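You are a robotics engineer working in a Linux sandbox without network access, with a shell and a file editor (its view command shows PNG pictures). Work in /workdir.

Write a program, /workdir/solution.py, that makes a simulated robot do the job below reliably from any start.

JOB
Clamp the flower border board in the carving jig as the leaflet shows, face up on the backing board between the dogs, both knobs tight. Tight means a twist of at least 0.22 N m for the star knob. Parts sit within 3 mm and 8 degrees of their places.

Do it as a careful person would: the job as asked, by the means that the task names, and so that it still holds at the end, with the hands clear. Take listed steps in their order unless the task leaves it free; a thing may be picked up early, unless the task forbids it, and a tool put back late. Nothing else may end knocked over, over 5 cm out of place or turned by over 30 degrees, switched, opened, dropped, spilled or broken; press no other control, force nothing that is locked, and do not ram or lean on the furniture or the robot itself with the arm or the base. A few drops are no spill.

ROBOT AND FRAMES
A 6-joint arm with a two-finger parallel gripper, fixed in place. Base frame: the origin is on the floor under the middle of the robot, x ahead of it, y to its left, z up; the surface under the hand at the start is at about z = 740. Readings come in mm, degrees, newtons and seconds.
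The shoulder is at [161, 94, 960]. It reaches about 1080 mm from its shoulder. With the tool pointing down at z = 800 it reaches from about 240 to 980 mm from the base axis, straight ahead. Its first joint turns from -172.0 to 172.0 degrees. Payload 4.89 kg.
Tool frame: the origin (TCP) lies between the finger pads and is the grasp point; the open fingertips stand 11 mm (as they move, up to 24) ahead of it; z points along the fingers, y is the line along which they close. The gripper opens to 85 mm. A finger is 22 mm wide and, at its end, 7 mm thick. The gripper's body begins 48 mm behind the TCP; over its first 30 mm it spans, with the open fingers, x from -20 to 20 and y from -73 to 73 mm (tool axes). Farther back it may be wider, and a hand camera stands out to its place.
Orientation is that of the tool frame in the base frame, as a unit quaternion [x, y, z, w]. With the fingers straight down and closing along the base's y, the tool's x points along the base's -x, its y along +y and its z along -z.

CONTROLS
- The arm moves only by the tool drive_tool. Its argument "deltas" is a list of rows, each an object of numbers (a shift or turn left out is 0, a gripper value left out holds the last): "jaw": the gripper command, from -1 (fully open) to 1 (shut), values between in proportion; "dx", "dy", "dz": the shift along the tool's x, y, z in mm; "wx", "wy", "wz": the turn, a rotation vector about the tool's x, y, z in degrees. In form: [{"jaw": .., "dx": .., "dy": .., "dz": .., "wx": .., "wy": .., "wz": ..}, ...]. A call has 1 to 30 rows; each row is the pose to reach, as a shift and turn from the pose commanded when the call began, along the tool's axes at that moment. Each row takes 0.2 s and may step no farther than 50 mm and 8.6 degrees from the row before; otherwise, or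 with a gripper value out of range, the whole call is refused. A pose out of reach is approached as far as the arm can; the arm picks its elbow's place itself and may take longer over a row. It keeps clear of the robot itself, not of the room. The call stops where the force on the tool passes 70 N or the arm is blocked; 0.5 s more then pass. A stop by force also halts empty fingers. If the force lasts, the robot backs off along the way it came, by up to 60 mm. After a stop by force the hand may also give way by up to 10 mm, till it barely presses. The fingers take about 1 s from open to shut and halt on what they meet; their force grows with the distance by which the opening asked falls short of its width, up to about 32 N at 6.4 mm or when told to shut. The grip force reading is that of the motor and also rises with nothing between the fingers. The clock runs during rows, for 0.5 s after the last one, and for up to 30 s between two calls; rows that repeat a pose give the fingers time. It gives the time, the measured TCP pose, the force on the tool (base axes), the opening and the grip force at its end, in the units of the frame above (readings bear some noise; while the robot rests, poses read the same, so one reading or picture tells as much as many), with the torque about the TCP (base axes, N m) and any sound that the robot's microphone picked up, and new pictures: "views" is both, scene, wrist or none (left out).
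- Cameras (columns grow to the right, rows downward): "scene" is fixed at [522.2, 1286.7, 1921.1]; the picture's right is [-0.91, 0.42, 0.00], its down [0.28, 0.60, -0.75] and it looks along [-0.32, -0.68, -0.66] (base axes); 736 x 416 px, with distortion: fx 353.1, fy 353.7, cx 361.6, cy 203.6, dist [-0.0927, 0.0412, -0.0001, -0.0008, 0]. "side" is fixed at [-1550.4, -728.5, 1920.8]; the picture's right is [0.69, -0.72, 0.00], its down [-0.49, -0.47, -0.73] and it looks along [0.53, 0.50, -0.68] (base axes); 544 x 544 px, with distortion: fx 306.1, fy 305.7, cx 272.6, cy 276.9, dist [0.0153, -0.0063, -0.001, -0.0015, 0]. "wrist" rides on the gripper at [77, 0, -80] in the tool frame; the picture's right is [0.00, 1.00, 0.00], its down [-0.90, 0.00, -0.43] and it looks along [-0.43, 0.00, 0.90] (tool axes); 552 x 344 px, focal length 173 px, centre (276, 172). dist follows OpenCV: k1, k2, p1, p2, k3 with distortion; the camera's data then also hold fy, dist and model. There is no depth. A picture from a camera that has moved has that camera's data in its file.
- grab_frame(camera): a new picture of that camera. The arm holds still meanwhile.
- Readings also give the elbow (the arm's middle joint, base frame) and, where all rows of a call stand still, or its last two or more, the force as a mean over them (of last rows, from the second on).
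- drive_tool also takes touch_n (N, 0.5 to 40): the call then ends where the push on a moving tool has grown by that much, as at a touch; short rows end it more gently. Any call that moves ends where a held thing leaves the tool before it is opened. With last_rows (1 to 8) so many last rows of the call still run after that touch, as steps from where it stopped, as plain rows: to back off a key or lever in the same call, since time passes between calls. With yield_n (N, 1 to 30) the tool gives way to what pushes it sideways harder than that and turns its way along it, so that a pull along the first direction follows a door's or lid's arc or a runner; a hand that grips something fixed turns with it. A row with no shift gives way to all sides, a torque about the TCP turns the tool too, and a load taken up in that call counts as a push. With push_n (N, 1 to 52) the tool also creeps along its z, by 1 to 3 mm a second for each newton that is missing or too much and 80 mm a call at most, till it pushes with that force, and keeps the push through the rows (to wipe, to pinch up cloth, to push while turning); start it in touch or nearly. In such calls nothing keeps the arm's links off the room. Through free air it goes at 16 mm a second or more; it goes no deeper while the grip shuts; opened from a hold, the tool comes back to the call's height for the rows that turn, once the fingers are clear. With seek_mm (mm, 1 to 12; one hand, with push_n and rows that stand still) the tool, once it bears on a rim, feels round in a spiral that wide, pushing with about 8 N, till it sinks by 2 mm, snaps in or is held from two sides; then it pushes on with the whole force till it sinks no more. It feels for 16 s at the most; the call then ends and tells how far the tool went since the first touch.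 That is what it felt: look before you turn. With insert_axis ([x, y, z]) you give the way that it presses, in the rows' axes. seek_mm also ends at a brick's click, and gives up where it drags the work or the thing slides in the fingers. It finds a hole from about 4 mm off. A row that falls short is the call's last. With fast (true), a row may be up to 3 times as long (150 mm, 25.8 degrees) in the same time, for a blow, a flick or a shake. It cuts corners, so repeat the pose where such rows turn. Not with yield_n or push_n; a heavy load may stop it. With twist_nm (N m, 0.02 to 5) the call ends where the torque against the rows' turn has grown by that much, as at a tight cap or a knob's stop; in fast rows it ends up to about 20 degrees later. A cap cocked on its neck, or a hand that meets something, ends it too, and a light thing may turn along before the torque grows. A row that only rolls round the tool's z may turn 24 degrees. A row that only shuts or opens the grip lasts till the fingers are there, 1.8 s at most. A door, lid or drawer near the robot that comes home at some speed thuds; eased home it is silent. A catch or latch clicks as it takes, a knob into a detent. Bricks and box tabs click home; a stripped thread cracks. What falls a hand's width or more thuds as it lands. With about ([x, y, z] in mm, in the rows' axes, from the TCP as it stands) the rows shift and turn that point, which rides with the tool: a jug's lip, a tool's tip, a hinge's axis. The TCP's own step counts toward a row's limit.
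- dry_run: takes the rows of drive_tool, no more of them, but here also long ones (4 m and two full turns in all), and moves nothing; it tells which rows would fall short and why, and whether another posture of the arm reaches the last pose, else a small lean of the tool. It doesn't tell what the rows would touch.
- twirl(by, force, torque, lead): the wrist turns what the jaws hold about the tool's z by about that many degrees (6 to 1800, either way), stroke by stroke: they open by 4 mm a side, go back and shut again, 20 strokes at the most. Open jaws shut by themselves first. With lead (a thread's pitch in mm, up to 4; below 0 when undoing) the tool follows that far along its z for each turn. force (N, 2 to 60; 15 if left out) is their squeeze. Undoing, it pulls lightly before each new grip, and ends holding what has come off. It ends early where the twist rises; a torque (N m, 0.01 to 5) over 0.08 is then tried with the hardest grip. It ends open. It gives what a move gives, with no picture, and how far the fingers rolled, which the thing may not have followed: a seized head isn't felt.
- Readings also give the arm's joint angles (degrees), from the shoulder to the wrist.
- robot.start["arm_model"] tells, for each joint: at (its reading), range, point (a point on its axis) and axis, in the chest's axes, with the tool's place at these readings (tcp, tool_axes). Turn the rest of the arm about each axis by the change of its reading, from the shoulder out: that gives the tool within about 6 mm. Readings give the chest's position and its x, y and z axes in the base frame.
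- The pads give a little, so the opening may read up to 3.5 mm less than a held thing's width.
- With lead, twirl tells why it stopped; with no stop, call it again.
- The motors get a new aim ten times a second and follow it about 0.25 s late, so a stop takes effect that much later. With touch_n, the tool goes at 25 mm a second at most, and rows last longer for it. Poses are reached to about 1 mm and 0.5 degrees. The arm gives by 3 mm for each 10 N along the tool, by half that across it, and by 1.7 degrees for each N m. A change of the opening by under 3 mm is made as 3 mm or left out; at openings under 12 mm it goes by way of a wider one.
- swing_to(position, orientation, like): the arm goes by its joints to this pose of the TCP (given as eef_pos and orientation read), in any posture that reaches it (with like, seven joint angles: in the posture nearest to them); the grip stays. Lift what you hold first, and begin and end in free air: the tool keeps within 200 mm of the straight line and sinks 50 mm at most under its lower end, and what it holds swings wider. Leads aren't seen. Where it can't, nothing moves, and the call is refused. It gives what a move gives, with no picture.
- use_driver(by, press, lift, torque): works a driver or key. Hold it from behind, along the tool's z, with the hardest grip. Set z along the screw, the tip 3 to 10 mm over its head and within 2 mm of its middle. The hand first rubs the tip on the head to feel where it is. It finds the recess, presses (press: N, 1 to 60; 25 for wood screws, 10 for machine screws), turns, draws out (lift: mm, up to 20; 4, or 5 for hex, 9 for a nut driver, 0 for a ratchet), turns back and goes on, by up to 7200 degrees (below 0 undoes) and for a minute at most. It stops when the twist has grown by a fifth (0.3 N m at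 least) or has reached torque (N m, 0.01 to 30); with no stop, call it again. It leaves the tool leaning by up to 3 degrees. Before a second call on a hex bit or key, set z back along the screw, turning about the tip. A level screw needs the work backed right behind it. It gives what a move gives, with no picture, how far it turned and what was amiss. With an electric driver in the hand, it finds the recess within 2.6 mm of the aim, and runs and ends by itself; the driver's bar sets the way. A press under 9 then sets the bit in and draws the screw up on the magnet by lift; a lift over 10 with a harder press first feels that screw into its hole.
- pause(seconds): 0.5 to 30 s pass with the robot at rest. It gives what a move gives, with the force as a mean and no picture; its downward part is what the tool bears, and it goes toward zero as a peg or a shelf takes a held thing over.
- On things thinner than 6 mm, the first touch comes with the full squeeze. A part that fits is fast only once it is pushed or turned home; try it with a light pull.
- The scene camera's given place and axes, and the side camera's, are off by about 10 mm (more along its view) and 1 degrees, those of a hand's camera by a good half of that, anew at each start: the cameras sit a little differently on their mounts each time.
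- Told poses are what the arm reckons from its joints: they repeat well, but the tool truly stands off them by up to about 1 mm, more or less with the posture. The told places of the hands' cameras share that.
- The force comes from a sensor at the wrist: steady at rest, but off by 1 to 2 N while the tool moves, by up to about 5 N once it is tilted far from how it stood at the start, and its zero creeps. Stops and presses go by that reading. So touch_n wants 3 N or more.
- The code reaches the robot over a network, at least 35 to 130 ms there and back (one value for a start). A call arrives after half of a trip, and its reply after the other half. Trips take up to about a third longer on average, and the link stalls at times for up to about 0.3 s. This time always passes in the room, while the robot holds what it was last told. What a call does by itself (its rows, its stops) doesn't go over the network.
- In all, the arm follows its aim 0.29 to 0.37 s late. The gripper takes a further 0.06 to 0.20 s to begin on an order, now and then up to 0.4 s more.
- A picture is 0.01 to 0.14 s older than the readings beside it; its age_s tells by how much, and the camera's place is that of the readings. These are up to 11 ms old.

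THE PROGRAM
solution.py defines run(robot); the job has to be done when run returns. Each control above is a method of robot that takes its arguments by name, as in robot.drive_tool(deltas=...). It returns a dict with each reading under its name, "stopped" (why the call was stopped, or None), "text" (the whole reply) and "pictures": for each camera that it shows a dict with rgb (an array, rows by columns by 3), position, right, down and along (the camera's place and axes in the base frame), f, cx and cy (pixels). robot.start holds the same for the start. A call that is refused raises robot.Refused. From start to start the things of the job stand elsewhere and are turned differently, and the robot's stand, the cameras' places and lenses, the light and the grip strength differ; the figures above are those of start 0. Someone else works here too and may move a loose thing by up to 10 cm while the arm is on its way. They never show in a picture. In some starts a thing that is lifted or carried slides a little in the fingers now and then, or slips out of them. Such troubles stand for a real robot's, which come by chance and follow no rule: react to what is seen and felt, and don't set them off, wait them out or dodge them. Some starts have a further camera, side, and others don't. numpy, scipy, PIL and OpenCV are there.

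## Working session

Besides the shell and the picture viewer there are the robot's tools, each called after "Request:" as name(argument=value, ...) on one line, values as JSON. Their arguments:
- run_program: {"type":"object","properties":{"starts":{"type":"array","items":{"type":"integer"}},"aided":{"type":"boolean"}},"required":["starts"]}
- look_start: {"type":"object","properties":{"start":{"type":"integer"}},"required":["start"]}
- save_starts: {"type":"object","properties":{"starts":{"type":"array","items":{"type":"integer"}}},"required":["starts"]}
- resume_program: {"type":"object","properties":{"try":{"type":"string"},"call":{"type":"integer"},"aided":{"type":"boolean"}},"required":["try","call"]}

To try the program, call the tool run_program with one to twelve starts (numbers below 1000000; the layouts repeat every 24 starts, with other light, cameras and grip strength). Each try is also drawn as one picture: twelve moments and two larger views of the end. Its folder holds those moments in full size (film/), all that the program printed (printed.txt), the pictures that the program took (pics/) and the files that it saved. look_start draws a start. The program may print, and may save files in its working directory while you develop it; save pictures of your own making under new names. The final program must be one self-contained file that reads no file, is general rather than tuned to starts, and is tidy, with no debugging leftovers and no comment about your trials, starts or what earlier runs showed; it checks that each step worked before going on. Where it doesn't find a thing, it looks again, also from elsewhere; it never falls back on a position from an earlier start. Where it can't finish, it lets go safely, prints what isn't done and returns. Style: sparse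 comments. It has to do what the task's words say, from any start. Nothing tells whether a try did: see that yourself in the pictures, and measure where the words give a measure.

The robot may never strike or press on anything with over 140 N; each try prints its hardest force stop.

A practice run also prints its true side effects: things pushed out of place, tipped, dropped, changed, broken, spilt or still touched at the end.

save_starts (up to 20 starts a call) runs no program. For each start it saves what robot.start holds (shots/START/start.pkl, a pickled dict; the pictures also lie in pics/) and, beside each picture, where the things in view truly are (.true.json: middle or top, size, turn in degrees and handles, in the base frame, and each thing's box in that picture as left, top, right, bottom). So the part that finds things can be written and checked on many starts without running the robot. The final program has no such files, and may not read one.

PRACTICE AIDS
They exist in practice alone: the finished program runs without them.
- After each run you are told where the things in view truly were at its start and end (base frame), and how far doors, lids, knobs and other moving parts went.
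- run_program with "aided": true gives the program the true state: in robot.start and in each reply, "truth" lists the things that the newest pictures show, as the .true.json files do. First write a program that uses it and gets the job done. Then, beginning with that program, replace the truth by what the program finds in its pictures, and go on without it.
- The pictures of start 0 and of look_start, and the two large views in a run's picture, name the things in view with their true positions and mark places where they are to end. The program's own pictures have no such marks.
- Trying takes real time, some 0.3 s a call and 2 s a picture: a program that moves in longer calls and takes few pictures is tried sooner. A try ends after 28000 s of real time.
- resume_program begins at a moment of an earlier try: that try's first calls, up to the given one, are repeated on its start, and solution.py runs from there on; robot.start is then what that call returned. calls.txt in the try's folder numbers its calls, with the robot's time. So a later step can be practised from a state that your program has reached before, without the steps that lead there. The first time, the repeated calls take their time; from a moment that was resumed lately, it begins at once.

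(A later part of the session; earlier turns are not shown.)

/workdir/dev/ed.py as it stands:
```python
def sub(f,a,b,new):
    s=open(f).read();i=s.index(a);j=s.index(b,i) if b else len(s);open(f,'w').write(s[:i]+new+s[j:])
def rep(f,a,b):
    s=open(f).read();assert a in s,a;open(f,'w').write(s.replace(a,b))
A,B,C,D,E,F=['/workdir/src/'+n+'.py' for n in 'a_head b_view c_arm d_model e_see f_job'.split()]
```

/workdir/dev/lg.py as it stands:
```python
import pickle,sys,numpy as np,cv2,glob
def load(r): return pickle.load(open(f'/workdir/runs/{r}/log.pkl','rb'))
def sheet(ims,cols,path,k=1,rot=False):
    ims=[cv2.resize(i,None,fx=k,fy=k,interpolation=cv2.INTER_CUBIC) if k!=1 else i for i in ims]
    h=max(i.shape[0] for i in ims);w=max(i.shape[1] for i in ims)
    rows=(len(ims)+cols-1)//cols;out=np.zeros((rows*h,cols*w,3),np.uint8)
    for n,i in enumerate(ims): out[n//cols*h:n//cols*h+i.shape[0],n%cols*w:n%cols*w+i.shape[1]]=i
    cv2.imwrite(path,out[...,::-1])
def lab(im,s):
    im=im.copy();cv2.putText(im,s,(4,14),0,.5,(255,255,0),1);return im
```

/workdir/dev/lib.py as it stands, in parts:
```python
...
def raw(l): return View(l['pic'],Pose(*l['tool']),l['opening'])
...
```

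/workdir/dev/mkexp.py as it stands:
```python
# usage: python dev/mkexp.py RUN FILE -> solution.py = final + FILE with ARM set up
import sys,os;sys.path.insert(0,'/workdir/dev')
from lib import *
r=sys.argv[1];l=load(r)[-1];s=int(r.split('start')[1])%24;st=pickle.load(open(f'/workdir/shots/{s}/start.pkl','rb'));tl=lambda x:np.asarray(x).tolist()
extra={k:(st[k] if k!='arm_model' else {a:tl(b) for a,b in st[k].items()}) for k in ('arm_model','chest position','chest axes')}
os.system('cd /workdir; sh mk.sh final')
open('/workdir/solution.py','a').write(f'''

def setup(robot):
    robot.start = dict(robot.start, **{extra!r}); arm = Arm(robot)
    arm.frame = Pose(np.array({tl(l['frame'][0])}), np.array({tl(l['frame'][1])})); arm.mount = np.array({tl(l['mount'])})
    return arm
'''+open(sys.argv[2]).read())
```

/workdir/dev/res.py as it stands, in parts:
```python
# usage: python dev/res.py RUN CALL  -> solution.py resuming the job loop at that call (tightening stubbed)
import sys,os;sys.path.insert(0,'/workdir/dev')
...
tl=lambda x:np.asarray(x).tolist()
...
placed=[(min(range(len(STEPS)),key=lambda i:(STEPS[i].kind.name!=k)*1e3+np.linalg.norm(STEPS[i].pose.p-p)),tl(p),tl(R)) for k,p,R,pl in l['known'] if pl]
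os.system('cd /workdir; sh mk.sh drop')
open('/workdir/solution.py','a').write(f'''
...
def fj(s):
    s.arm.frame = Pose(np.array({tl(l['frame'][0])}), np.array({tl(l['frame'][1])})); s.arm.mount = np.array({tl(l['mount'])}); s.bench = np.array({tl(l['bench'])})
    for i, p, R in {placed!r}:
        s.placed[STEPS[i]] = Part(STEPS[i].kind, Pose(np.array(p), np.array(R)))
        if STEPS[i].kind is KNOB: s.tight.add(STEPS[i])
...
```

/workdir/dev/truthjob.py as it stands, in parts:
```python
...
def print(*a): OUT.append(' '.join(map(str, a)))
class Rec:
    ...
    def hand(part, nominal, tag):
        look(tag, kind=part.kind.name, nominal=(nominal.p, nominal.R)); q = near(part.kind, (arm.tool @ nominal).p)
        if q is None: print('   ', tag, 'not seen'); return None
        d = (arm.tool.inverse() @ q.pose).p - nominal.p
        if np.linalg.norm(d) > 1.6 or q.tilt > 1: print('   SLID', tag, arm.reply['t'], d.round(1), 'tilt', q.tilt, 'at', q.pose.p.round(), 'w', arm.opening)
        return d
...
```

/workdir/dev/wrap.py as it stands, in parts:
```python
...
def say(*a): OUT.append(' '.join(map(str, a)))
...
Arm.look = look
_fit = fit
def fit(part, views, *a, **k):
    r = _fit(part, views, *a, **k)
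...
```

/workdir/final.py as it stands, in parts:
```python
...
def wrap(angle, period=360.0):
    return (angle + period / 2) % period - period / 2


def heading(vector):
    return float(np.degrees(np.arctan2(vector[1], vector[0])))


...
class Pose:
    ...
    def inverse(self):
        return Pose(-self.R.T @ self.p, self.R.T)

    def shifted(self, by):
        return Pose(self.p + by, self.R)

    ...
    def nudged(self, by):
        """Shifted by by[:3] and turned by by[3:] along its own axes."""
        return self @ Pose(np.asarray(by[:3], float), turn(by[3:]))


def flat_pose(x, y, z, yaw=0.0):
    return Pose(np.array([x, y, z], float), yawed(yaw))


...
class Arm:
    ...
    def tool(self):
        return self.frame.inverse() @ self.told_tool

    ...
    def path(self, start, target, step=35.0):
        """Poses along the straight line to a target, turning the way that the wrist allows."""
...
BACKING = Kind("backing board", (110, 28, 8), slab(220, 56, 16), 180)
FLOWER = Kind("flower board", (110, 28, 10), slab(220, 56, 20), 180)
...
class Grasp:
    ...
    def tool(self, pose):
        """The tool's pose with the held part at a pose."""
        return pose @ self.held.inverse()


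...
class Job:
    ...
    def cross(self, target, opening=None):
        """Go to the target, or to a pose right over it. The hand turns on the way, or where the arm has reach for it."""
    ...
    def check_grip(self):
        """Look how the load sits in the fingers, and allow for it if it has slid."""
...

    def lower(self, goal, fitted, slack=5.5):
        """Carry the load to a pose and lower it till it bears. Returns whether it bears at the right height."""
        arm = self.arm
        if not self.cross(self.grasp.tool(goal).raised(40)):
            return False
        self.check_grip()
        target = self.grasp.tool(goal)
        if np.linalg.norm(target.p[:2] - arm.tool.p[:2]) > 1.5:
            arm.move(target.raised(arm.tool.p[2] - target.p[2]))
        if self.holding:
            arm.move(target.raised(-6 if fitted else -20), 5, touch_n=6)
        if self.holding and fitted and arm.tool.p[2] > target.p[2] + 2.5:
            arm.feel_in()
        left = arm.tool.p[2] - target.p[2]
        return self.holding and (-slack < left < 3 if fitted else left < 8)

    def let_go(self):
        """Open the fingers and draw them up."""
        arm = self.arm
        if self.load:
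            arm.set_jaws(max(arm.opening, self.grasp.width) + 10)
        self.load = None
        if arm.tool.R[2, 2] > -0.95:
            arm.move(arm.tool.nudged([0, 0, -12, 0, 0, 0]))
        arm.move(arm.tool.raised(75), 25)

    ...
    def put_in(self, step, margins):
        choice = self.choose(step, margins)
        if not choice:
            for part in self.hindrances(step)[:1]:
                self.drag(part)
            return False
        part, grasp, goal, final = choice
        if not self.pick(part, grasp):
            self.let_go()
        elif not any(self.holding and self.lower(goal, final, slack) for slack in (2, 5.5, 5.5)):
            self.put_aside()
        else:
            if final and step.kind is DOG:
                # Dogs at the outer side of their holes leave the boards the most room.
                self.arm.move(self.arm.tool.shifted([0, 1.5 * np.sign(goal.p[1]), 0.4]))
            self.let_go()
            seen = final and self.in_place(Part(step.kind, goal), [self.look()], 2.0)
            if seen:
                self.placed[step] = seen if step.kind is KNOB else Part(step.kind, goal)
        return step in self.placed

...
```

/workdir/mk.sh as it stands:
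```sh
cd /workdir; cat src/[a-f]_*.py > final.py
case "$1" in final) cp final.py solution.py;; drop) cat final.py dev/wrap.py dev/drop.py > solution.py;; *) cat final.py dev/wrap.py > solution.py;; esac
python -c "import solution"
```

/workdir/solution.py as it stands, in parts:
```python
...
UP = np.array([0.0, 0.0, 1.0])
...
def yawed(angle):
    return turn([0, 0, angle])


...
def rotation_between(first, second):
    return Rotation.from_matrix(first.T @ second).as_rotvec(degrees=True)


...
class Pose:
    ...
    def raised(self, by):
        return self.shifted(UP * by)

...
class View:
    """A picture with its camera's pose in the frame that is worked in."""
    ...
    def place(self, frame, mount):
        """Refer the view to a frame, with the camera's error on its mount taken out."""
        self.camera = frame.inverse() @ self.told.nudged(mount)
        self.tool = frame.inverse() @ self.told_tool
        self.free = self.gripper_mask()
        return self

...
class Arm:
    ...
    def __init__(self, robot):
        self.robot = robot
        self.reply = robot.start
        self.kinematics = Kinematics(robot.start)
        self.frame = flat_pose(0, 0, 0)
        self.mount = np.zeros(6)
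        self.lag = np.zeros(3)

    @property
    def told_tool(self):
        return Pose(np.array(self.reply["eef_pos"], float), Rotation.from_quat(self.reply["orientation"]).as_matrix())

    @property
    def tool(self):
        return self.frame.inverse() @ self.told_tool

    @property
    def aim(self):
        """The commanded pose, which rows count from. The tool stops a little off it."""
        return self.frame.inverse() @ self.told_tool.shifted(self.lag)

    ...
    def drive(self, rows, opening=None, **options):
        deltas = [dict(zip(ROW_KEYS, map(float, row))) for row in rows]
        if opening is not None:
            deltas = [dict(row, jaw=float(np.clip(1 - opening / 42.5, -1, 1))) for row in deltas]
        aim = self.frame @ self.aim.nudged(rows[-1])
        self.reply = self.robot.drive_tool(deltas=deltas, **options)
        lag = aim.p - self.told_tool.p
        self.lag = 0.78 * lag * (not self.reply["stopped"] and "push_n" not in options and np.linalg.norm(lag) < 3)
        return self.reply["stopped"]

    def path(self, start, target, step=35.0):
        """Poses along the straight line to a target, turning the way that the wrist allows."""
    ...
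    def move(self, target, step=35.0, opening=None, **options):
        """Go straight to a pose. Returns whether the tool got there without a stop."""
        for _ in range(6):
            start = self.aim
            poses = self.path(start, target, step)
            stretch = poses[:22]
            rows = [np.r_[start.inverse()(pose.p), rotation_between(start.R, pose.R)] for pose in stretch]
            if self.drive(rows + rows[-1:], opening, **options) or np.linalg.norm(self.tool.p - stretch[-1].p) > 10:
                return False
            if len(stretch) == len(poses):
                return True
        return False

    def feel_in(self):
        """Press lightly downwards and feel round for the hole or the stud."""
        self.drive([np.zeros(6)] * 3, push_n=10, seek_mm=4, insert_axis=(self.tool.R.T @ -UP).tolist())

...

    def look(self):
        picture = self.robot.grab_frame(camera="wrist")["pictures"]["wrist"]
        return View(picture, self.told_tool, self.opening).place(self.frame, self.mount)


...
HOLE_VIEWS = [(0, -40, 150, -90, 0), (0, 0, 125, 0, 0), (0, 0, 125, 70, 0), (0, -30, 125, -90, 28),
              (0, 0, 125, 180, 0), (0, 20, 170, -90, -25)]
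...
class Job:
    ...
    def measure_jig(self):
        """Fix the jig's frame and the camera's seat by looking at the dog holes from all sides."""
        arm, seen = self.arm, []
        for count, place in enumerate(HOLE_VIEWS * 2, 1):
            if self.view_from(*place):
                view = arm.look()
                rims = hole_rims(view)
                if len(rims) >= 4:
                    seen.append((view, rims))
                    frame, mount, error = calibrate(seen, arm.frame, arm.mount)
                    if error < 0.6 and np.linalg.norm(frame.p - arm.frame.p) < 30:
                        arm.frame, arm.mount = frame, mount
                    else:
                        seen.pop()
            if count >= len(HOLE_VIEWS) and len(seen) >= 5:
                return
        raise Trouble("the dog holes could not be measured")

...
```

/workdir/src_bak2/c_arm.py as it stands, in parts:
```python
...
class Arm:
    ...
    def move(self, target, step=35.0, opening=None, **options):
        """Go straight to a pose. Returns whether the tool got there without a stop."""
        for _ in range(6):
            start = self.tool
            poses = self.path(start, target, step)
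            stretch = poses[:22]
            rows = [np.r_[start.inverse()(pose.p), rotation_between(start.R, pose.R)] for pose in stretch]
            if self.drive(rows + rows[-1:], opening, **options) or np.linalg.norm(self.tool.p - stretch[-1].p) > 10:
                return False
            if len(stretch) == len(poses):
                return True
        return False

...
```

```bash
cd /workdir && cat dev/lib.py; ls runs | tail -12; cat > /tmp/seat.py <<'E'
import sys;sys.path.insert(0,'/workdir/dev')
from lib import *
import glob
for r in sorted(glob.glob('/workdir/runs/0[123]*')):
    r=r.split('/')[-1]
    if r[:3] not in ('012','016','017','020','032'): continue
    try:L=load(r)
    except Exception as e: continue
    A=[];b=[];rv=[]
    for l in L:
        p,R=l['tool'];c=np.array(l['pic']['position']);ax=np.array([l['pic'][k] for k in('right','down','along')]).T
        A.append(np.c_[R,np.eye(3)]);b.append(c-p);rv.append(Rotation.from_matrix(R.T@ax).as_matrix())
    A=np.concatenate(A);b=np.concatenate(b);x=np.linalg.lstsq(A,b,rcond=None)[0]
    m=Rotation.from_matrix(rv).mean();d=(m.inv()*Rotation.from_matrix(rv)).as_rotvec(degrees=True)
    print(r,len(L),x.round(2),(A@x-b).reshape(-1,3).std(0).round(2),m.as_rotvec(degrees=True).round(2),d.std(0).round(2))
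E
python /tmp/seat.py
```

```text
import sys,glob,time,pickle
sys.path.insert(0,'/workdir/dev')
from lg import *
import os
for f in sorted(glob.glob('/workdir/src/[a-f]_*.py')): exec(compile(open(f).read(),f,'exec'))
np.set_printoptions(suppress=True,linewidth=200,precision=2)
KN={"bench dog":DOG,"pale backing board":BACKING,"flower border board":FLOWER,"clamp bar":BAR,"star knob":KNOB}
RUNS=['011_start8']+['012_start%d'%i for i in (1,5,6,11,19,2,3,4,7,9,10)]
def raw(l): return View(l['pic'],Pose(*l['tool']),l['opening'])
def recal(r,L,verbose=False):
    f=f'/workdir/runs/{r}/cal.pkl'
    if os.path.exists(f) and not verbose:
        p,R,m=pickle.load(open(f,'rb'));return Pose(p,R),m
    frame=Pose(*L[0]['frame']);mount=np.zeros(6)
    frame=frame@match_holes(raw(L[0]).place(frame,mount));S=[]
    for l in L:
        if l['tag']=='cal':
            v=raw(l).place(frame,mount);S.append((v,hole_rims(v)));frame,mount,rms=calibrate(S,frame,mount)
    if verbose: print(r,[len(x) for _,x in S],frame.p,round(heading(frame.R[:,0]),2),mount,round(rms,2))
    pickle.dump((frame.p,frame.R,mount),open(f,'wb'));return frame,mount
def truth(l,frame):
    out=[]
    for t in l['truth']:
        if t['name'] in KN:
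            p=Part(KN[t['name']],frame.inverse()@flat_pose(*t['centre'],t['yaw']));p.tilt=t['tilt'];p.raw=t;out.append(p)
    return out
USUAL=[None]
def view(l,fr,m): return read_colours(raw(l).place(fr,m),USUAL[0])
def setup(r):
    L=load(r);fr,m=recal(r,L);USUAL[0]=bench_colour(raw([l for l in L if l['tag']=='survey'][0]).place(fr,m));return L,fr,m
def draw(v,parts,k=4,pad=25,blocks=(),txt='',size=None):
    px=v.project(parts[0].points);c=(px.min(0)+px.max(0))/2;h=size or max(px.max(0)-px.min(0))/2+pad
    k=200/h;M=np.array([[k,0,200-k*c[0]],[0,k,200-k*c[1]]])
    im=cv2.warpAffine((255*(v.rgb/255.)**.75).astype(np.uint8),M,(400,400),flags=cv2.INTER_CUBIC)
    for p,col in zip(parts,[(0,255,255),(255,255,0),(255,0,255)]):
        P,N,_=outline(p,v,blocks)
        for q in v.project(p.pose(P)): cv2.circle(im,tuple(((q*k+M[:,2])*16).astype(int).tolist()),12,col,-1,cv2.LINE_AA,4)
    return lab(im,txt)
def jv(l):
    v=raw(l).place(Pose(*l['frame']),l['mount']);return read_colours(v,l['bench'] if l['bench'] is not None else bench_colour(v))
def known(l):
    N={k.name:k for k in (DOG,BACKING,FLOWER,BAR,KNOB)}
    return [Part(N[n],Pose(p,R)) for n,p,R,_ in l['known']],[pl for *_,pl in l['known']]
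class _R: pass
def job_at(r,i):
    L=load(r);l=L[i];s=int(r.split('start')[1])%24;rb=_R();rb.start=pickle.load(open(f'/workdir/shots/{s}/start.pkl','rb'));j=Job(rb)
    j.arm.frame=Pose(*l['frame']);j.arm.mount=l['mount'];j.bench=l['bench']
    j.leaflet=leaflet_blocks([jv(x) for x in L if x['tag']=='survey'][:2]) if 0 else leaflet_blocks([jv(x) for x in [x for x in L if x['tag']=='survey'][:2]])
    for p,pl in zip(*known(l)):
        if pl: j.placed[min((s for s in STEPS if s.kind is p.kind),key=lambda s:np.linalg.norm(s.pose.p-p.pose.p))]=p
        else: j.loose.append(p)
    return j,L
027_start5
028_start2
029_start2
030_start2
031_start2
032_start0
032_start21
032_start22
032_start5
032_start9
033_start5
034_start5
012_start1 85 [ 76.94  -0.06 -79.73   0.61   0.14  -0.15] [0.16 0.18 0.18] [-20.01 -19.97  88.34] [0.05 0.04 0.05]
012_start10 167 [ 76.88  -0.   -79.92  -0.44  -0.35  -0.3 ] [0.18 0.17 0.15] [-20.05 -19.87  88.39] [0.07 0.07 0.06]
012_start11 85 [ 76.95  -0.01 -79.75   0.37   0.14  -0.08] [0.16 0.17 0.17] [-19.98 -19.96  88.37] [0.06 0.05 0.05]
012_start19 68 [ 76.98   0.02 -79.73   0.53  -0.23  -0.12] [0.19 0.17 0.17] [-19.93 -20.    88.31] [0.07 0.06 0.05]
012_start2 182 [ 76.92  -0.01 -79.97   0.21   0.44  -0.32] [0.17 0.18 0.15] [-20.08 -20.02  88.36] [0.05 0.05 0.05]
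012_start3 213 [ 76.91  -0.   -79.88  -0.34   0.42  -0.25] [0.18 0.18 0.18] [-19.94 -19.99  88.39] [0.05 0.05 0.05]
012_start4 181 [ 76.91  -0.02 -79.86   0.31  -0.54  -0.25] [0.17 0.18 0.16] [-20.   -19.98  88.45] [0.05 0.05 0.05]
012_start5 81 [ 76.95  -0.05 -79.76  -0.37  -0.01  -0.07] [0.15 0.16 0.17] [-19.96 -20.01  88.32] [0.07 0.06 0.05]
012_start6 85 [ 76.93   0.   -80.05  -0.6   -0.1   -0.45] [0.19 0.16 0.17] [-20.   -19.96  88.34] [0.05 0.05 0.04]
012_start7 149 [ 76.84  -0.03 -79.62   0.08   0.5    0.06] [0.17 0.18 0.18] [-20.01 -19.95  88.37] [0.05 0.05 0.05]
012_start9 171 [ 76.91   0.06 -79.95  -0.07   0.52  -0.3 ] [0.17 0.19 0.17] [-20.03 -20.01  88.39] [0.05 0.05 0.05]
016_start1 51 [ 76.93  -0.05 -80.28   0.56   0.11  -0.66] [0.14 0.17 0.14] [-20.01 -19.95  88.33] [0.05 0.05 0.04]
016_start10 51 [ 76.91  -0.01 -79.88  -0.4   -0.36  -0.27] [0.14 0.15 0.18] [-20.02 -19.9   88.38] [0.09 0.08 0.05]
016_start19 63 [ 76.95  -0.02 -80.1    0.51  -0.19  -0.48] [0.16 0.16 0.16] [-19.95 -19.98  88.31] [0.06 0.06 0.05]
016_start2 55 [ 76.88  -0.06 -80.13   0.22   0.48  -0.47] [0.16 0.14 0.15] [-20.06 -19.98  88.37] [0.07 0.07 0.04]
016_start4 51 [ 76.98  -0.03 -79.86   0.31  -0.56  -0.26] [0.2  0.18 0.16] [-20.02 -19.99  88.45] [0.06 0.05 0.05]
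016_start8 55 [ 76.88   0.03 -79.85   0.28  -0.21  -0.14] [0.15 0.21 0.18] [-19.94 -19.96  88.34] [0.05 0.05 0.05]
017_start11 226 [ 76.94   0.   -79.94   0.36   0.2   -0.25] [0.16 0.18 0.16] [-20.   -19.97  88.38] [0.06 0.05 0.05]
017_start13 73 [ 76.92  -0.02 -79.88  -0.08   0.39  -0.18] [0.19 0.17 0.16] [-20.   -20.02  88.29] [0.05 0.06 0.05]
017_start3 42 [ 76.92   0.02 -79.91  -0.35   0.39  -0.28] [0.18 0.17 0.18] [-19.95 -20.    88.4 ] [0.06 0.06 0.05]
017_start5 161 [ 76.95   0.02 -80.01  -0.37  -0.02  -0.3 ] [0.18 0.16 0.17] [-19.95 -19.98  88.33] [0.08 0.07 0.05]
017_start7 98 [ 76.94   0.02 -79.91   0.07   0.46  -0.23] [0.17 0.18 0.17] [-20.   -19.97  88.36] [0.05 0.05 0.05]
017_start9 132 [ 76.95   0.02 -79.93  -0.05   0.49  -0.31] [0.16 0.18 0.18] [-20.03 -20.    88.39] [0.05 0.06 0.04]
020_start12 117 [ 76.92   0.03 -79.88   0.02  -0.43  -0.18] [0.16 0.17 0.17] [-20.02 -19.94  88.34] [0.07 0.05 0.05]
020_start14 190 [ 76.92  -0.   -79.85   0.42   0.02  -0.14] [0.19 0.19 0.18] [-19.98 -20.    88.44] [0.05 0.05 0.05]
020_start15 173 [ 76.93  -0.   -79.92   0.33  -0.31  -0.24] [0.18 0.17 0.16] [-19.99 -19.96  88.38] [0.07 0.06 0.06]
020_start16 170 [ 76.93   0.04 -79.93  -0.45  -0.15  -0.28] [0.19 0.17 0.17] [-19.96 -20.    88.3 ] [0.06 0.06 0.05]
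020_start17 110 [ 76.94   0.03 -80.     0.47  -0.    -0.33] [0.19 0.17 0.18] [-20.   -20.03  88.41] [0.05 0.06 0.05]
020_start18 100 [ 76.92   0.   -79.94  -0.47  -0.36  -0.34] [0.18 0.18 0.18] [-19.95 -19.99  88.43] [0.06 0.06 0.05]
020_start20 105 [ 76.91   0.   -80.09  -0.57  -0.07  -0.44] [0.19 0.17 0.17] [-19.96 -20.    88.44] [0.05 0.05 0.05]
020_start5 220 [ 76.91   0.   -79.85  -0.41  -0.01  -0.14] [0.18 0.17 0.16] [-19.95 -19.98  88.34] [0.07 0.07 0.05]
032_start0 61 [ 76.92   0.02 -79.87  -0.43  -0.34  -0.27] [0.2  0.18 0.22] [-19.98 -20.    88.41] [0.05 0.04 0.05]
032_start21 69 [ 76.93   0.01 -80.12  -0.54  -0.37  -0.5 ] [0.17 0.18 0.15] [-20.   -19.97  88.42] [0.05 0.04 0.04]
032_start22 13 [ 73.65   0.03 -73.21   0.28   0.22  -0.21] [0.09 0.18 0.18] [-19.98 -19.99  88.44] [0.07 0.04 0.06]
032_start5 61 [ 76.96  -0.01 -79.6   -0.41   0.     0.11] [0.19 0.14 0.19] [-19.93 -20.    88.32] [0.07 0.06 0.04]
032_start9 61 [ 76.94   0.03 -79.81  -0.04   0.5   -0.22] [0.15 0.17 0.18] [-20.02 -20.02  88.38] [0.05 0.04 0.05]
```

```bash
cd /workdir && cat > /tmp/pred.py <<'E'
import sys;sys.path.insert(0,'/workdir/dev')
from lib import *
import glob
first=True
for r in sorted(glob.glob('/workdir/runs/0[123]*')):
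    r=r.split('/')[-1]
    if r[:3] not in ('016','017','020','032'): continue
    try:L=load(r)
    except Exception as e: continue
    S=[l for l in L if l['tag'] in('measure_jig','find_jig')]
    if len(S)<5: continue
    A=np.concatenate([np.c_[l['tool'][1],np.eye(3)] for l in S]);b=np.concatenate([np.array(l['pic']['position'])-l['tool'][0] for l in S])
    x=np.linalg.lstsq(A,b,rcond=None)[0]
    sR=Rotation.from_matrix([l['tool'][1].T@raw(l).told.R for l in S]).mean().as_matrix()
    seat=Pose(x[:3],sR)
    out=[]
    for l in L:
        if l['tag']=='check_grip' and l['load'][0].endswith('board') and l['truth']:
            fr=Pose(*l['frame']);tool=raw(l).told@seat.inverse();pb=fr.inverse()@tool@Pose(*l['load'][1:])
            if np.hypot(*pb.p[:2])>8: continue
            T=l['truth']
            if first: print([ (t['name'],t['centre'],t['yaw']) for t in T]);first=False
            bd=[t for t in T if t['name'].split()[-1]=='board' and (l['load'][0][0]=='b')==('backing' in t['name'])]
            J=[t for t in T if 'jig' in t['name']]
            if not bd or not J: continue
            tf=flat_pose(*J[0]['centre'],J[0]['yaw'])
            if tf.R[:,0]@fr.R[:,0]<0: tf=tf.nudged([0,0,0,0,0,180])
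            tb=tf.inverse()(bd[0]['centre'])
            out.append('%s pred y %.2f yaw %.2f true y %.2f yaw %.1f |'%(l['load'][0][0],pb.p[1],wrap(heading(pb.R[:,0]),180),tb[1],wrap(bd[0]['yaw']-J[0]['yaw'],180)))
    print(r,x.round(2),*out[:3])
E
python /tmp/pred.py
```

```text
[('pale backing board', [696.0, -158.0, 861.0], -135.0), ('flower border board', [457.0, -225.0, 750.0], -136.0), ('bench dog', [713.0, -84.0, 771.0], 45.0), ('bench dog', [620.0, -176.0, 771.0], 46.0), ('bench dog', [679.0, -234.0, 771.0], 45.0), ('bench dog', [770.0, -142.0, 771.0], 46.0), ('clamp bar', [760.0, -340.0, 748.0], 113.0), ('clamp bar', [520.0, -355.0, 748.0], 135.0), ('star knob', [600.0, -324.0, 751.0], 67.0), ('star knob', [677.0, -436.0, 751.0], 57.0), ('carving jig leaflet', [905.0, -429.0, 873.0], -135.0)]
016_start1 [ 77.01  -0.08 -80.36   0.56   0.08  -0.8 ] b pred y 0.03 yaw 0.11 true y 339.41 yaw 0.0 | f pred y -0.87 yaw -0.16 true y 338.00 yaw 0.0 |
016_start10 [ 76.99   0.02 -79.99  -0.48  -0.42  -0.38] b pred y -0.04 yaw 0.11 true y 334.85 yaw 7.0 | f pred y 0.17 yaw 0.04 true y 334.97 yaw 7.0 |
016_start19 [ 76.9    0.02 -79.67   0.43  -0.3   -0.11] b pred y -1.43 yaw 0.01 true y 317.37 yaw 1.0 | f pred y 0.35 yaw 0.40 true y 319.38 yaw 1.0 |
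016_start2 [ 76.88  -0.01 -80.01   0.22   0.47  -0.36] b pred y 0.14 yaw -0.23 true y 305.54 yaw -4.0 | f pred y -0.95 yaw 0.00 true y 304.03 yaw -4.0 |
016_start4 [ 76.95   0.02 -80.18   0.26  -0.55  -0.53] b pred y -0.49 yaw 0.07 true y 331.96 yaw 6.0 | f pred y -0.62 yaw 0.22 true y 331.96 yaw 6.0 |
016_start8 [ 76.83   0.05 -79.94   0.26  -0.25  -0.27] b pred y -0.49 yaw 0.01 true y 254.07 yaw 2.0 | f pred y -0.34 yaw 0.18 true y 254.07 yaw 2.0 |
017_start11 [ 76.98  -0.04 -80.11   0.31   0.08  -0.46] b pred y 0.38 yaw -0.20 true y 326.12 yaw -1.0 | f pred y -0.40 yaw 0.18 true y 325.40 yaw -1.0 |
017_start13 [ 76.94  -0.05 -80.01  -0.05   0.35  -0.25] b pred y -0.27 yaw 0.12 true y 282.00 yaw -3.0 | f pred y -0.61 yaw -0.35 true y 281.34 yaw -3.0 |
017_start3 [ 76.87  -0.04 -79.81  -0.41   0.4   -0.17]
017_start5 [ 76.89  -0.03 -79.49  -0.5   -0.02   0.18] b pred y 0.01 yaw -0.16 true y 321.64 yaw 10.0 | b pred y 0.41 yaw -0.28 true y 323.03 yaw 10.0 | f pred y 0.12 yaw -0.18 true y 321.64 yaw 10.0 |
017_start7 [ 76.94   0.   -80.01   0.15   0.45  -0.32] b pred y -0.52 yaw 0.10 true y 263.68 yaw -2.0 | f pred y 0.50 yaw 0.01 true y 265.14 yaw -2.0 |
017_start9 [ 76.86   0.01 -79.32  -0.07   0.5    0.22] b pred y 0.64 yaw -0.09 true y 315.42 yaw 17.0 | b pred y 0.19 yaw 0.11 true y 315.00 yaw 17.0 | b pred y 0.41 yaw 0.03 true y 315.00 yaw 17.0 |
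020_start12 [ 76.94   0.03 -79.93   0.07  -0.53  -0.28] b pred y -0.56 yaw 0.00 true y 282.14 yaw 0.0 | f pred y -1.07 yaw -0.17 true y 281.43 yaw 0.0 |
020_start14 [ 76.94  -0.06 -80.16   0.36  -0.01  -0.37] b pred y -0.91 yaw -0.08 true y 298.55 yaw 2.0 | f pred y -0.48 yaw -0.02 true y 298.55 yaw 2.0 |
020_start15 [ 77.1   -0.   -80.32   0.36  -0.38  -0.62] b pred y -0.50 yaw -0.07 true y 347.91 yaw 4.0 |
020_start16 [ 77.05   0.01 -80.02  -0.55  -0.05  -0.45]
020_start17 [ 76.88  -0.06 -80.39   0.41   0.15  -0.67] b pred y -0.00 yaw -0.02 true y 322.95 yaw -15.0 |
020_start18 [ 76.86   0.12 -79.59  -0.46  -0.54  -0.08] b pred y 0.51 yaw -0.04 true y 294.89 yaw 7.0 | f pred y -0.06 yaw -0.09 true y 295.07 yaw 7.0 |
020_start20 [ 76.97  -0.07 -79.93  -0.52  -0.07  -0.15] b pred y -0.35 yaw 0.31 true y 304.27 yaw -4.0 | f pred y 0.35 yaw -0.05 true y 304.92 yaw -4.0 |
020_start5 [ 76.94  -0.04 -79.29  -0.47  -0.09   0.34]
032_start0 [ 77.05   0.07 -79.86  -0.41  -0.31  -0.29] b pred y 0.25 yaw -0.13 true y 298.20 yaw -7.0 | f pred y -0.67 yaw 0.08 true y 297.41 yaw -7.0 |
032_start21 [ 76.93   0.01 -80.27  -0.61  -0.4   -0.61] b pred y 0.05 yaw -0.24 true y 334.99 yaw -9.0 | f pred y 0.45 yaw -0.08 true y 335.79 yaw -9.0 |
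032_start22 [ 73.65   0.03 -73.21   0.28   0.22  -0.21]
032_start5 [ 76.9   -0.08 -79.31  -0.52  -0.04   0.38] b pred y 0.12 yaw -0.21 true y 322.21 yaw 10.0 | f pred y 0.14 yaw 0.04 true y 321.64 yaw 10.0 |
032_start9 [ 76.84   0.07 -79.89   0.02   0.59  -0.27] b pred y 0.00 yaw 0.23 true y 312.77 yaw 17.0 | f pred y 1.36 yaw 0.36 true y 313.65 yaw 17.0 |
```

```bash
cd /workdir && python - <<'E'
s=open('/tmp/pred.py').read()
s=s.replace("if first: print([ (t['name'],t['centre'],t['yaw']) for t in T]);first=False","")
a=s.index("            J=[t");b=s.index("    print(r,x")
s=s[:a]+'''            D=[t['centre'] for t in T if t['name']=='bench dog' and t['tilt']<3 and abs(abs(fr.inverse()(t['centre'])[1])-41)<3]
            if not bd or len(D)!=4: continue
            tb=(np.array(bd[0]['centre'])-np.mean(D,0))@fr.R
            pe=fr.inverse()@Pose(*l['tool'])@Pose(*l['load'][1:])
            R_.append((pb.p[1],pe.p[1],tb[1]));out.append('%.2f'%(tb[1]-pb.p[1]))
'''+"    print(r,*out)\nR_=np.array(R_);print(len(R_),'true std',R_[:,2].std(),'res cam',(R_[:,2]-R_[:,0]).mean(),(R_[:,2]-R_[:,0]).std(),'res eef',(R_[:,2]-R_[:,1]).std())"
s=s.replace("first=True","R_=[]")
open('/tmp/pred2.py','w').write(s)
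E
python /tmp/pred2.py | tr '\n' ';'
```

```text
016_start1 0.33 -0.19;016_start10 0.04 -0.17;016_start19 0.18 0.40;016_start2 0.21 -0.11;016_start4 0.14 0.44;016_start8 -0.04 0.17;017_start11 0.32 0.40;017_start13 -0.09 -0.45;017_start3;017_start5 -0.01;017_start7 0.34 0.56;017_start9;020_start12 0.56 0.36;020_start14 0.02 -0.41;020_start15 0.50;020_start16;020_start17 0.00;020_start18 -0.16 0.41;020_start20 -0.36 -0.53;020_start5;032_start0 0.10 0.31;032_start21 0.13 0.43;032_start22;032_start5 0.59 -0.14;032_start9 0.35 -0.29;37 true std 0.6039163104638522 res cam 0.11770917076798307 0.303696527312488 res eef 0.3897446683891519;
```

```bash
cd /workdir && cp -r src src_bak3 && python - <<'E'
import sys;sys.path.insert(0,'dev')
from ed import *
rep(C,"        self.lag = np.zeros(3)\n","        self.seat, self.bias = None, np.zeros(3)\n")
rep(C,'''        return Pose(np.array(self.reply["eef_pos"], float), Rotation.from_quat(self.reply["orientation"]).as_matrix())
''','''        return Pose(self.bias + self.reply["eef_pos"], Rotation.from_quat(self.reply["orientation"]).as_matrix())
''')
sub(C,"    @property\n    def aim(self):","    @property\n    def opening","")
sub(C,"        aim = self.frame @ self.aim.nudged","        return self.reply[\"stopped\"]\n\n    def path","        self.reply = self.robot.drive_tool(deltas=deltas, **options)\n")
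rep(C,"start = self.aim\n","start = self.tool\n")
rep(C,'''    def feel_in(self):''','''    def shift(self, by, yaw=0.0, **options):
        """Shift the tool slowly and turn it about the vertical. Returns whether it did so without a stop."""
        row = np.r_[by @ self.tool.R, yaw * self.tool.R[2]]
        count = int(np.clip(np.linalg.norm(by) / 5 + 1, 1, 28))
        return not self.drive([*np.linspace(0 * row, row, count + 1)[1:], row], **options)

    def feel_in(self):''')
sub(C,"    def look(self):",None,'''    def find_seat(self, views):
        """Fit the camera's told place on the hand and the steady error in the readings of the tool's place."""
        terms = np.concatenate([np.c_[view.told_tool.R, np.eye(3)] for view in views])
        gaps = np.concatenate([view.told.p - view.told_tool.p for view in views])
        place, self.bias = np.split(np.linalg.lstsq(terms, gaps, rcond=None)[0], 2)
        axes = Rotation.from_matrix([view.told_tool.R.T @ view.told.R for view in views]).mean()
        self.seat = Pose(place, axes.as_matrix())

    def look(self):
        """A picture from the hand. Its camera's pose tells the tool's more finely than the readings do."""
        view = View(self.robot.grab_frame(camera="wrist")["pictures"]["wrist"], self.told_tool, self.opening)
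        if self.seat:
            view.told_tool = view.told @ self.seat.inverse()
        return view.place(self.frame, self.mount)

''')
rep(F,'''            if count >= len(HOLE_VIEWS) and len(seen) >= 5:
                return
''','''            if count >= len(HOLE_VIEWS) and len(seen) >= 5:
                return arm.find_seat([view for view, _ in seen])
''')
E
cat > /tmp/e35.py <<'E'
def run(robot):
    arm = setup(robot); a = np.radians(25.48)
    arm.seat = Pose(np.array([76.9, 0, -79.64]), np.array([[0, 1, 0], [-np.cos(a), 0, -np.sin(a)], [-np.sin(a), 0, np.cos(a)]]).T)
    arm.bias = np.array([-0.41, 0, 0.1])
    rng = np.random.default_rng(1); t0 = arm.tool.raised(40)
    def err(t):
        v = arm.look().tool
        return (t.p - v.p) * [1, 1, 0], (t.R @ rotation_between(t.R, v.R))[2] * -1
    def line(t, log):
        for _ in range(4):
            by, yaw = err(t); log.append('%.2f/%.2f' % (-by[1], -yaw))
            if abs(by[1]) < 0.25 and abs(yaw) < 0.25: break
            arm.shift(by, yaw * (abs(yaw) >= 0.25))
    for k in range(14):
        arm.move(Pose(t0.p + [rng.uniform(-250, 100), rng.uniform(0, 140), 20], yawed(rng.uniform(-50, 50)) @ t0.R))
        t = t0.raised(20); arm.move(t); log = []
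        line(t, log); log.append('|')
        arm.shift(-20 * UP)
        if k % 2: line(t, log)
        else: by, yaw = err(t); log.append('(%.2f/%.2f)' % (-by[1], -yaw))
        log.append('|')
        for d in (8, 25):
            arm.shift(-d * UP, touch_n=6); by, yaw = err(t); log.append('%.2f/%.2f' % (-by[1], -yaw))
        print(*log)
        arm.shift(40 * UP)
E
python dev/mkexp.py 023_start5 /tmp/e35.py; tail -32 solution.py | head -8 | cut -c1-200
```

```text
        job.put_aside()


def setup(robot):
    robot.start = dict(robot.start, **{'arm_model': {'at': [6.6, -7.04, 0.0, 99.26, 92.25, 90.02, 6.61], 'range': [[-170.0, 170.0], [-95.0, 112.0], [0.0, 0.0], [2.0, 164.0], [-66.0, 273.0], [-170.0, 1
    arm.frame = Pose(np.array([730.3365052288808, -194.0046391055471, 766.238651245266]), np.array([[0.7054890288740407, -0.70872084076762, 0.0], [0.70872084076762, 0.705489028874041, 0.0], [0.0, 0.0,
    return arm
def run(robot):
```

Request:
resume_program(try="023_start5", call=244)

```text
start 5: the program ran to its end; ended at 654 s after 184 calls; force stops 0; side effects: jg backing is still touched; picture: runs/035_start5/film.png
truly, at the start (base frame, mm): pale backing board middle [692.0, 8.0, 748.0], turned -129.0 degrees; flower border board middle [511.0, -202.0, 750.0], turned -141.0 degrees; bench dog middle [835.0, 11.0, 771.0], turned 45.0 degrees; bench dog middle [873.0, -28.0, 771.0], turned 45.0 degrees; bench dog middle [911.0, -66.0, 771.0], turned 45.0 degrees; bench dog middle [950.0, -104.0, 771.0], turned 45.0 degrees; clamp bar middle [692.0, -534.0, 748.0], turned 61.0 degrees; clamp bar middle [460.0, -385.0, 748.0], turned 118.0 degrees; star knob middle [685.0, -400.0, 751.0], turned 15.0 degrees; star knob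 middle [607.0, -385.0, 751.0], turned 22.0 degrees
truly, at the end (base frame, mm): pale backing board middle [730.0, -194.0, 903.0], turned -135.0 degrees; flower border board middle [511.0, -202.0, 750.0], turned -141.0 degrees; bench dog middle [748.0, -119.0, 771.0], turned 45.0 degrees; bench dog middle [656.0, -211.0, 771.0], turned 47.0 degrees; bench dog middle [714.0, -268.0, 771.0], turned 46.0 degrees; bench dog middle [806.0, -177.0, 771.0], turned 45.0 degrees; clamp bar middle [692.0, -534.0, 748.0], turned 61.0 degrees; clamp bar middle [460.0, -385.0, 748.0], turned 118.0 degrees; star knob middle [607.0, -385.0, 751.0], turned 22.0 degrees; carving jig leaflet middle [969.0, -420.0, 873.0], turned -145.0 degrees
0.65/0.22 -0.14/0.18 | (-0.21/0.17) | -0.21/0.17 -0.49/0.17
-0.88/0.27 0.20/-0.26 0.51/0.26 -0.89/-0.25 | 0.03/-0.23 | 0.04/-0.25 -0.06/-0.25
-0.60/0.13 -0.61/0.14 0.46/0.14 0.46/0.14 | (-0.43/0.14) | -0.31/0.14 -0.58/0.12
1.24/0.26 -0.41/0.24 -0.23/0.26 -0.33/-0.26 | 0.62/-0.24 -0.59/-0.24 0.41/-0.25 0.41/-0.25 | -0.54/-0.26 -0.42/-0.26
-0.14/0.07 | (-0.26/0.03) | -0.08/0.03 -0.32/0.04
-0.75/-0.05 -0.09/-0.09 | -0.06/-0.10 | -0.31/-0.10 0.26/-0.08
-0.11/0.21 | (0.19/0.22) | -0.06/0.22 0.21/0.22
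0.01/0.07 | 0.05/0.10 | -0.11/0.10 0.11/0.09
0.70/-0.09 0.12/-0.09 | (0.10/-0.08) | -0.08/-0.10 0.12/-0.09
0.79/0.28 -0.28/-0.18 -0.02/-0.19 | -0.01/-0.18 | -0.34/-0.18 -0.30/-0.19
0.08/0.09 | (0.28/0.08) | 0.18/0.08 0.31/0.09
0.14/0.14 | -0.00/0.19 | -0.14/0.21 -0.01/0.19
-1.15/-0.13 -0.26/-0.04 -0.11/-0.05 | (0.18/-0.04) | -0.12/-0.06 0.10/-0.05
0.55/0.28 0.11/-0.20 | -0.10/-0.18 | -0.42/-0.20 0.08/-0.19
```

```bash
cd /workdir && python - <<'E'
import sys;sys.path.insert(0,'dev')
from ed import *
sub(F,"    def lower(self, goal","    def let_go",'''    def line_up(self, goal):
        """Bring the load right over a pose, as finely as the arm can step."""
        for _ in range(3):
            load = self.arm.look().tool @ self.grasp.held
            by, yaw = (goal.p - load.p) * [1, 1, 0], (load.R @ rotation_between(load.R, goal.R))[2]
            by, yaw = by * (abs(by) > 0.45), yaw * (abs(yaw) > 0.33)
            if not ((by.any() or yaw) and self.arm.shift(by, yaw)):
                return

    def lower(self, goal, fitted, slack=5.5):
        """Carry the load to a pose and lower it till it bears. Returns whether it bears at the right height."""
        arm = self.arm
        if not self.cross(self.grasp.tool(goal).raised(40)):
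            return False
        self.check_grip()
        level = self.grasp.tool(goal).p[2]
        for height in (36, -6) if fitted else (-20,):
            if self.holding:
                self.line_up(goal)
            if not (self.holding and arm.shift((level + height - arm.tool.p[2]) * UP, touch_n=6)):
                break
        if self.holding and fitted and arm.tool.p[2] > level + 2.5:
            arm.feel_in()
        left = arm.tool.p[2] - level
        return self.holding and (-slack < left < 3 if fitted else left < 8)

''')
rep(F,"self.arm.move(self.arm.tool.shifted([0, 1.5 * np.sign(goal.p[1]), 0.4]))","self.arm.shift(np.array([0, 1.5 * np.sign(goal.p[1]), 0.4]))")
rep('dev/res.py',"s.bench = np.array({tl(l['bench'])})","s.bench = np.array({tl(l['bench'])}); s.arm.seat = Pose(np.array({tl(seat.p)}), np.array({tl(seat.R)})); s.arm.bias = np.array({tl(x[3:])})")
rep('dev/res.py',"os.system(","""S=[q for q in L if q['tag'] in('measure_jig','find_jig')]
x=np.linalg.lstsq(np.concatenate([np.c_[q['tool'][1],np.eye(3)] for q in S]),np.concatenate([np.array(q['pic']['position'])-q['tool'][0] for q in S]),rcond=None)[0]
seat=Pose(x[:3],Rotation.from_matrix([q['tool'][1].T@raw(q).told.R for q in S]).mean().as_matrix())
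os.system(""")
rep('dev/wrap.py',"_fit = fit\n","""_line = Job.line_up
def line_up(s, goal):
    old = TAG[0]; TAG[0] = 'line_up'; n = len(LOG); _line(s, goal); TAG[0] = old
    if s.load in (BACKING, FLOWER):
        P = [s.arm.frame.inverse() @ Pose(np.array(l['pic']['position']), Rotation.from_matrix(np.array([l['pic'][k] for k in ('right', 'down', 'along')]).T).as_matrix()) @ s.arm.seat.inverse() @ s.grasp.held for l in LOG[n:]]
        say('    line', *['%.2f/%.2f' % (p.p[1] - goal.p[1], wrap(heading(p.R[:, 0]), 180)) for p in P])
Job.line_up = line_up
_fit = fit
""")
E
sh mk.sh; cat dev/ev.py
```

```text
import sys,re
for r in sys.argv[1:]:
    print('==',r);L=open(f'/workdir/runs/{r}/out.txt').read().split('\n');on=False;fits=[]
    for l in L:
        l=l.replace('bench dog','dog').replace('backing board','back').replace('flower board','flow').replace('clamp bar','bar').replace('star knob','knob').replace('.0,',',').replace('.0]',']').replace(', ',',')
        if l.strip().startswith('fit '): fits.append(l.split()[2]);continue
        if 'FORCED' in l or '= False' in l or 'left the' in l or 'Traceback' in l: on=True
        if on and not (' in_place' in l and 'None' not in l) and not re.search(r' (put_in|check_grip|reach_for|put_aside|note_fallen|twirl|twist) ',l) and 'first touch' not in l and '> ' not in l[:9] or ('force' in l and on):
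            if ' survey ' in l: l=l.split(' survey')[0]+' survey '+' '.join(x for x in re.findall(r'[a-z]+\[[^\]]*\]y-?\d+t\d+',l) if not x.endswith('t0'))
            if ' choose ' in l: l=l.split(' choose')[0]+' choose'+l.split('=')[1]
            if ' pick ' in l or ' lower ' in l or 'in_place' in l: l=re.sub(r'\(.*\) = ','',l)
            print(l[:150].rstrip(),*fits)
        if not re.search(r' (check_grip|reach_for) ',l) and '> ' not in l[:9]: fits=[]
        if ' put_in ' in l and '= True' in l: on=False
```

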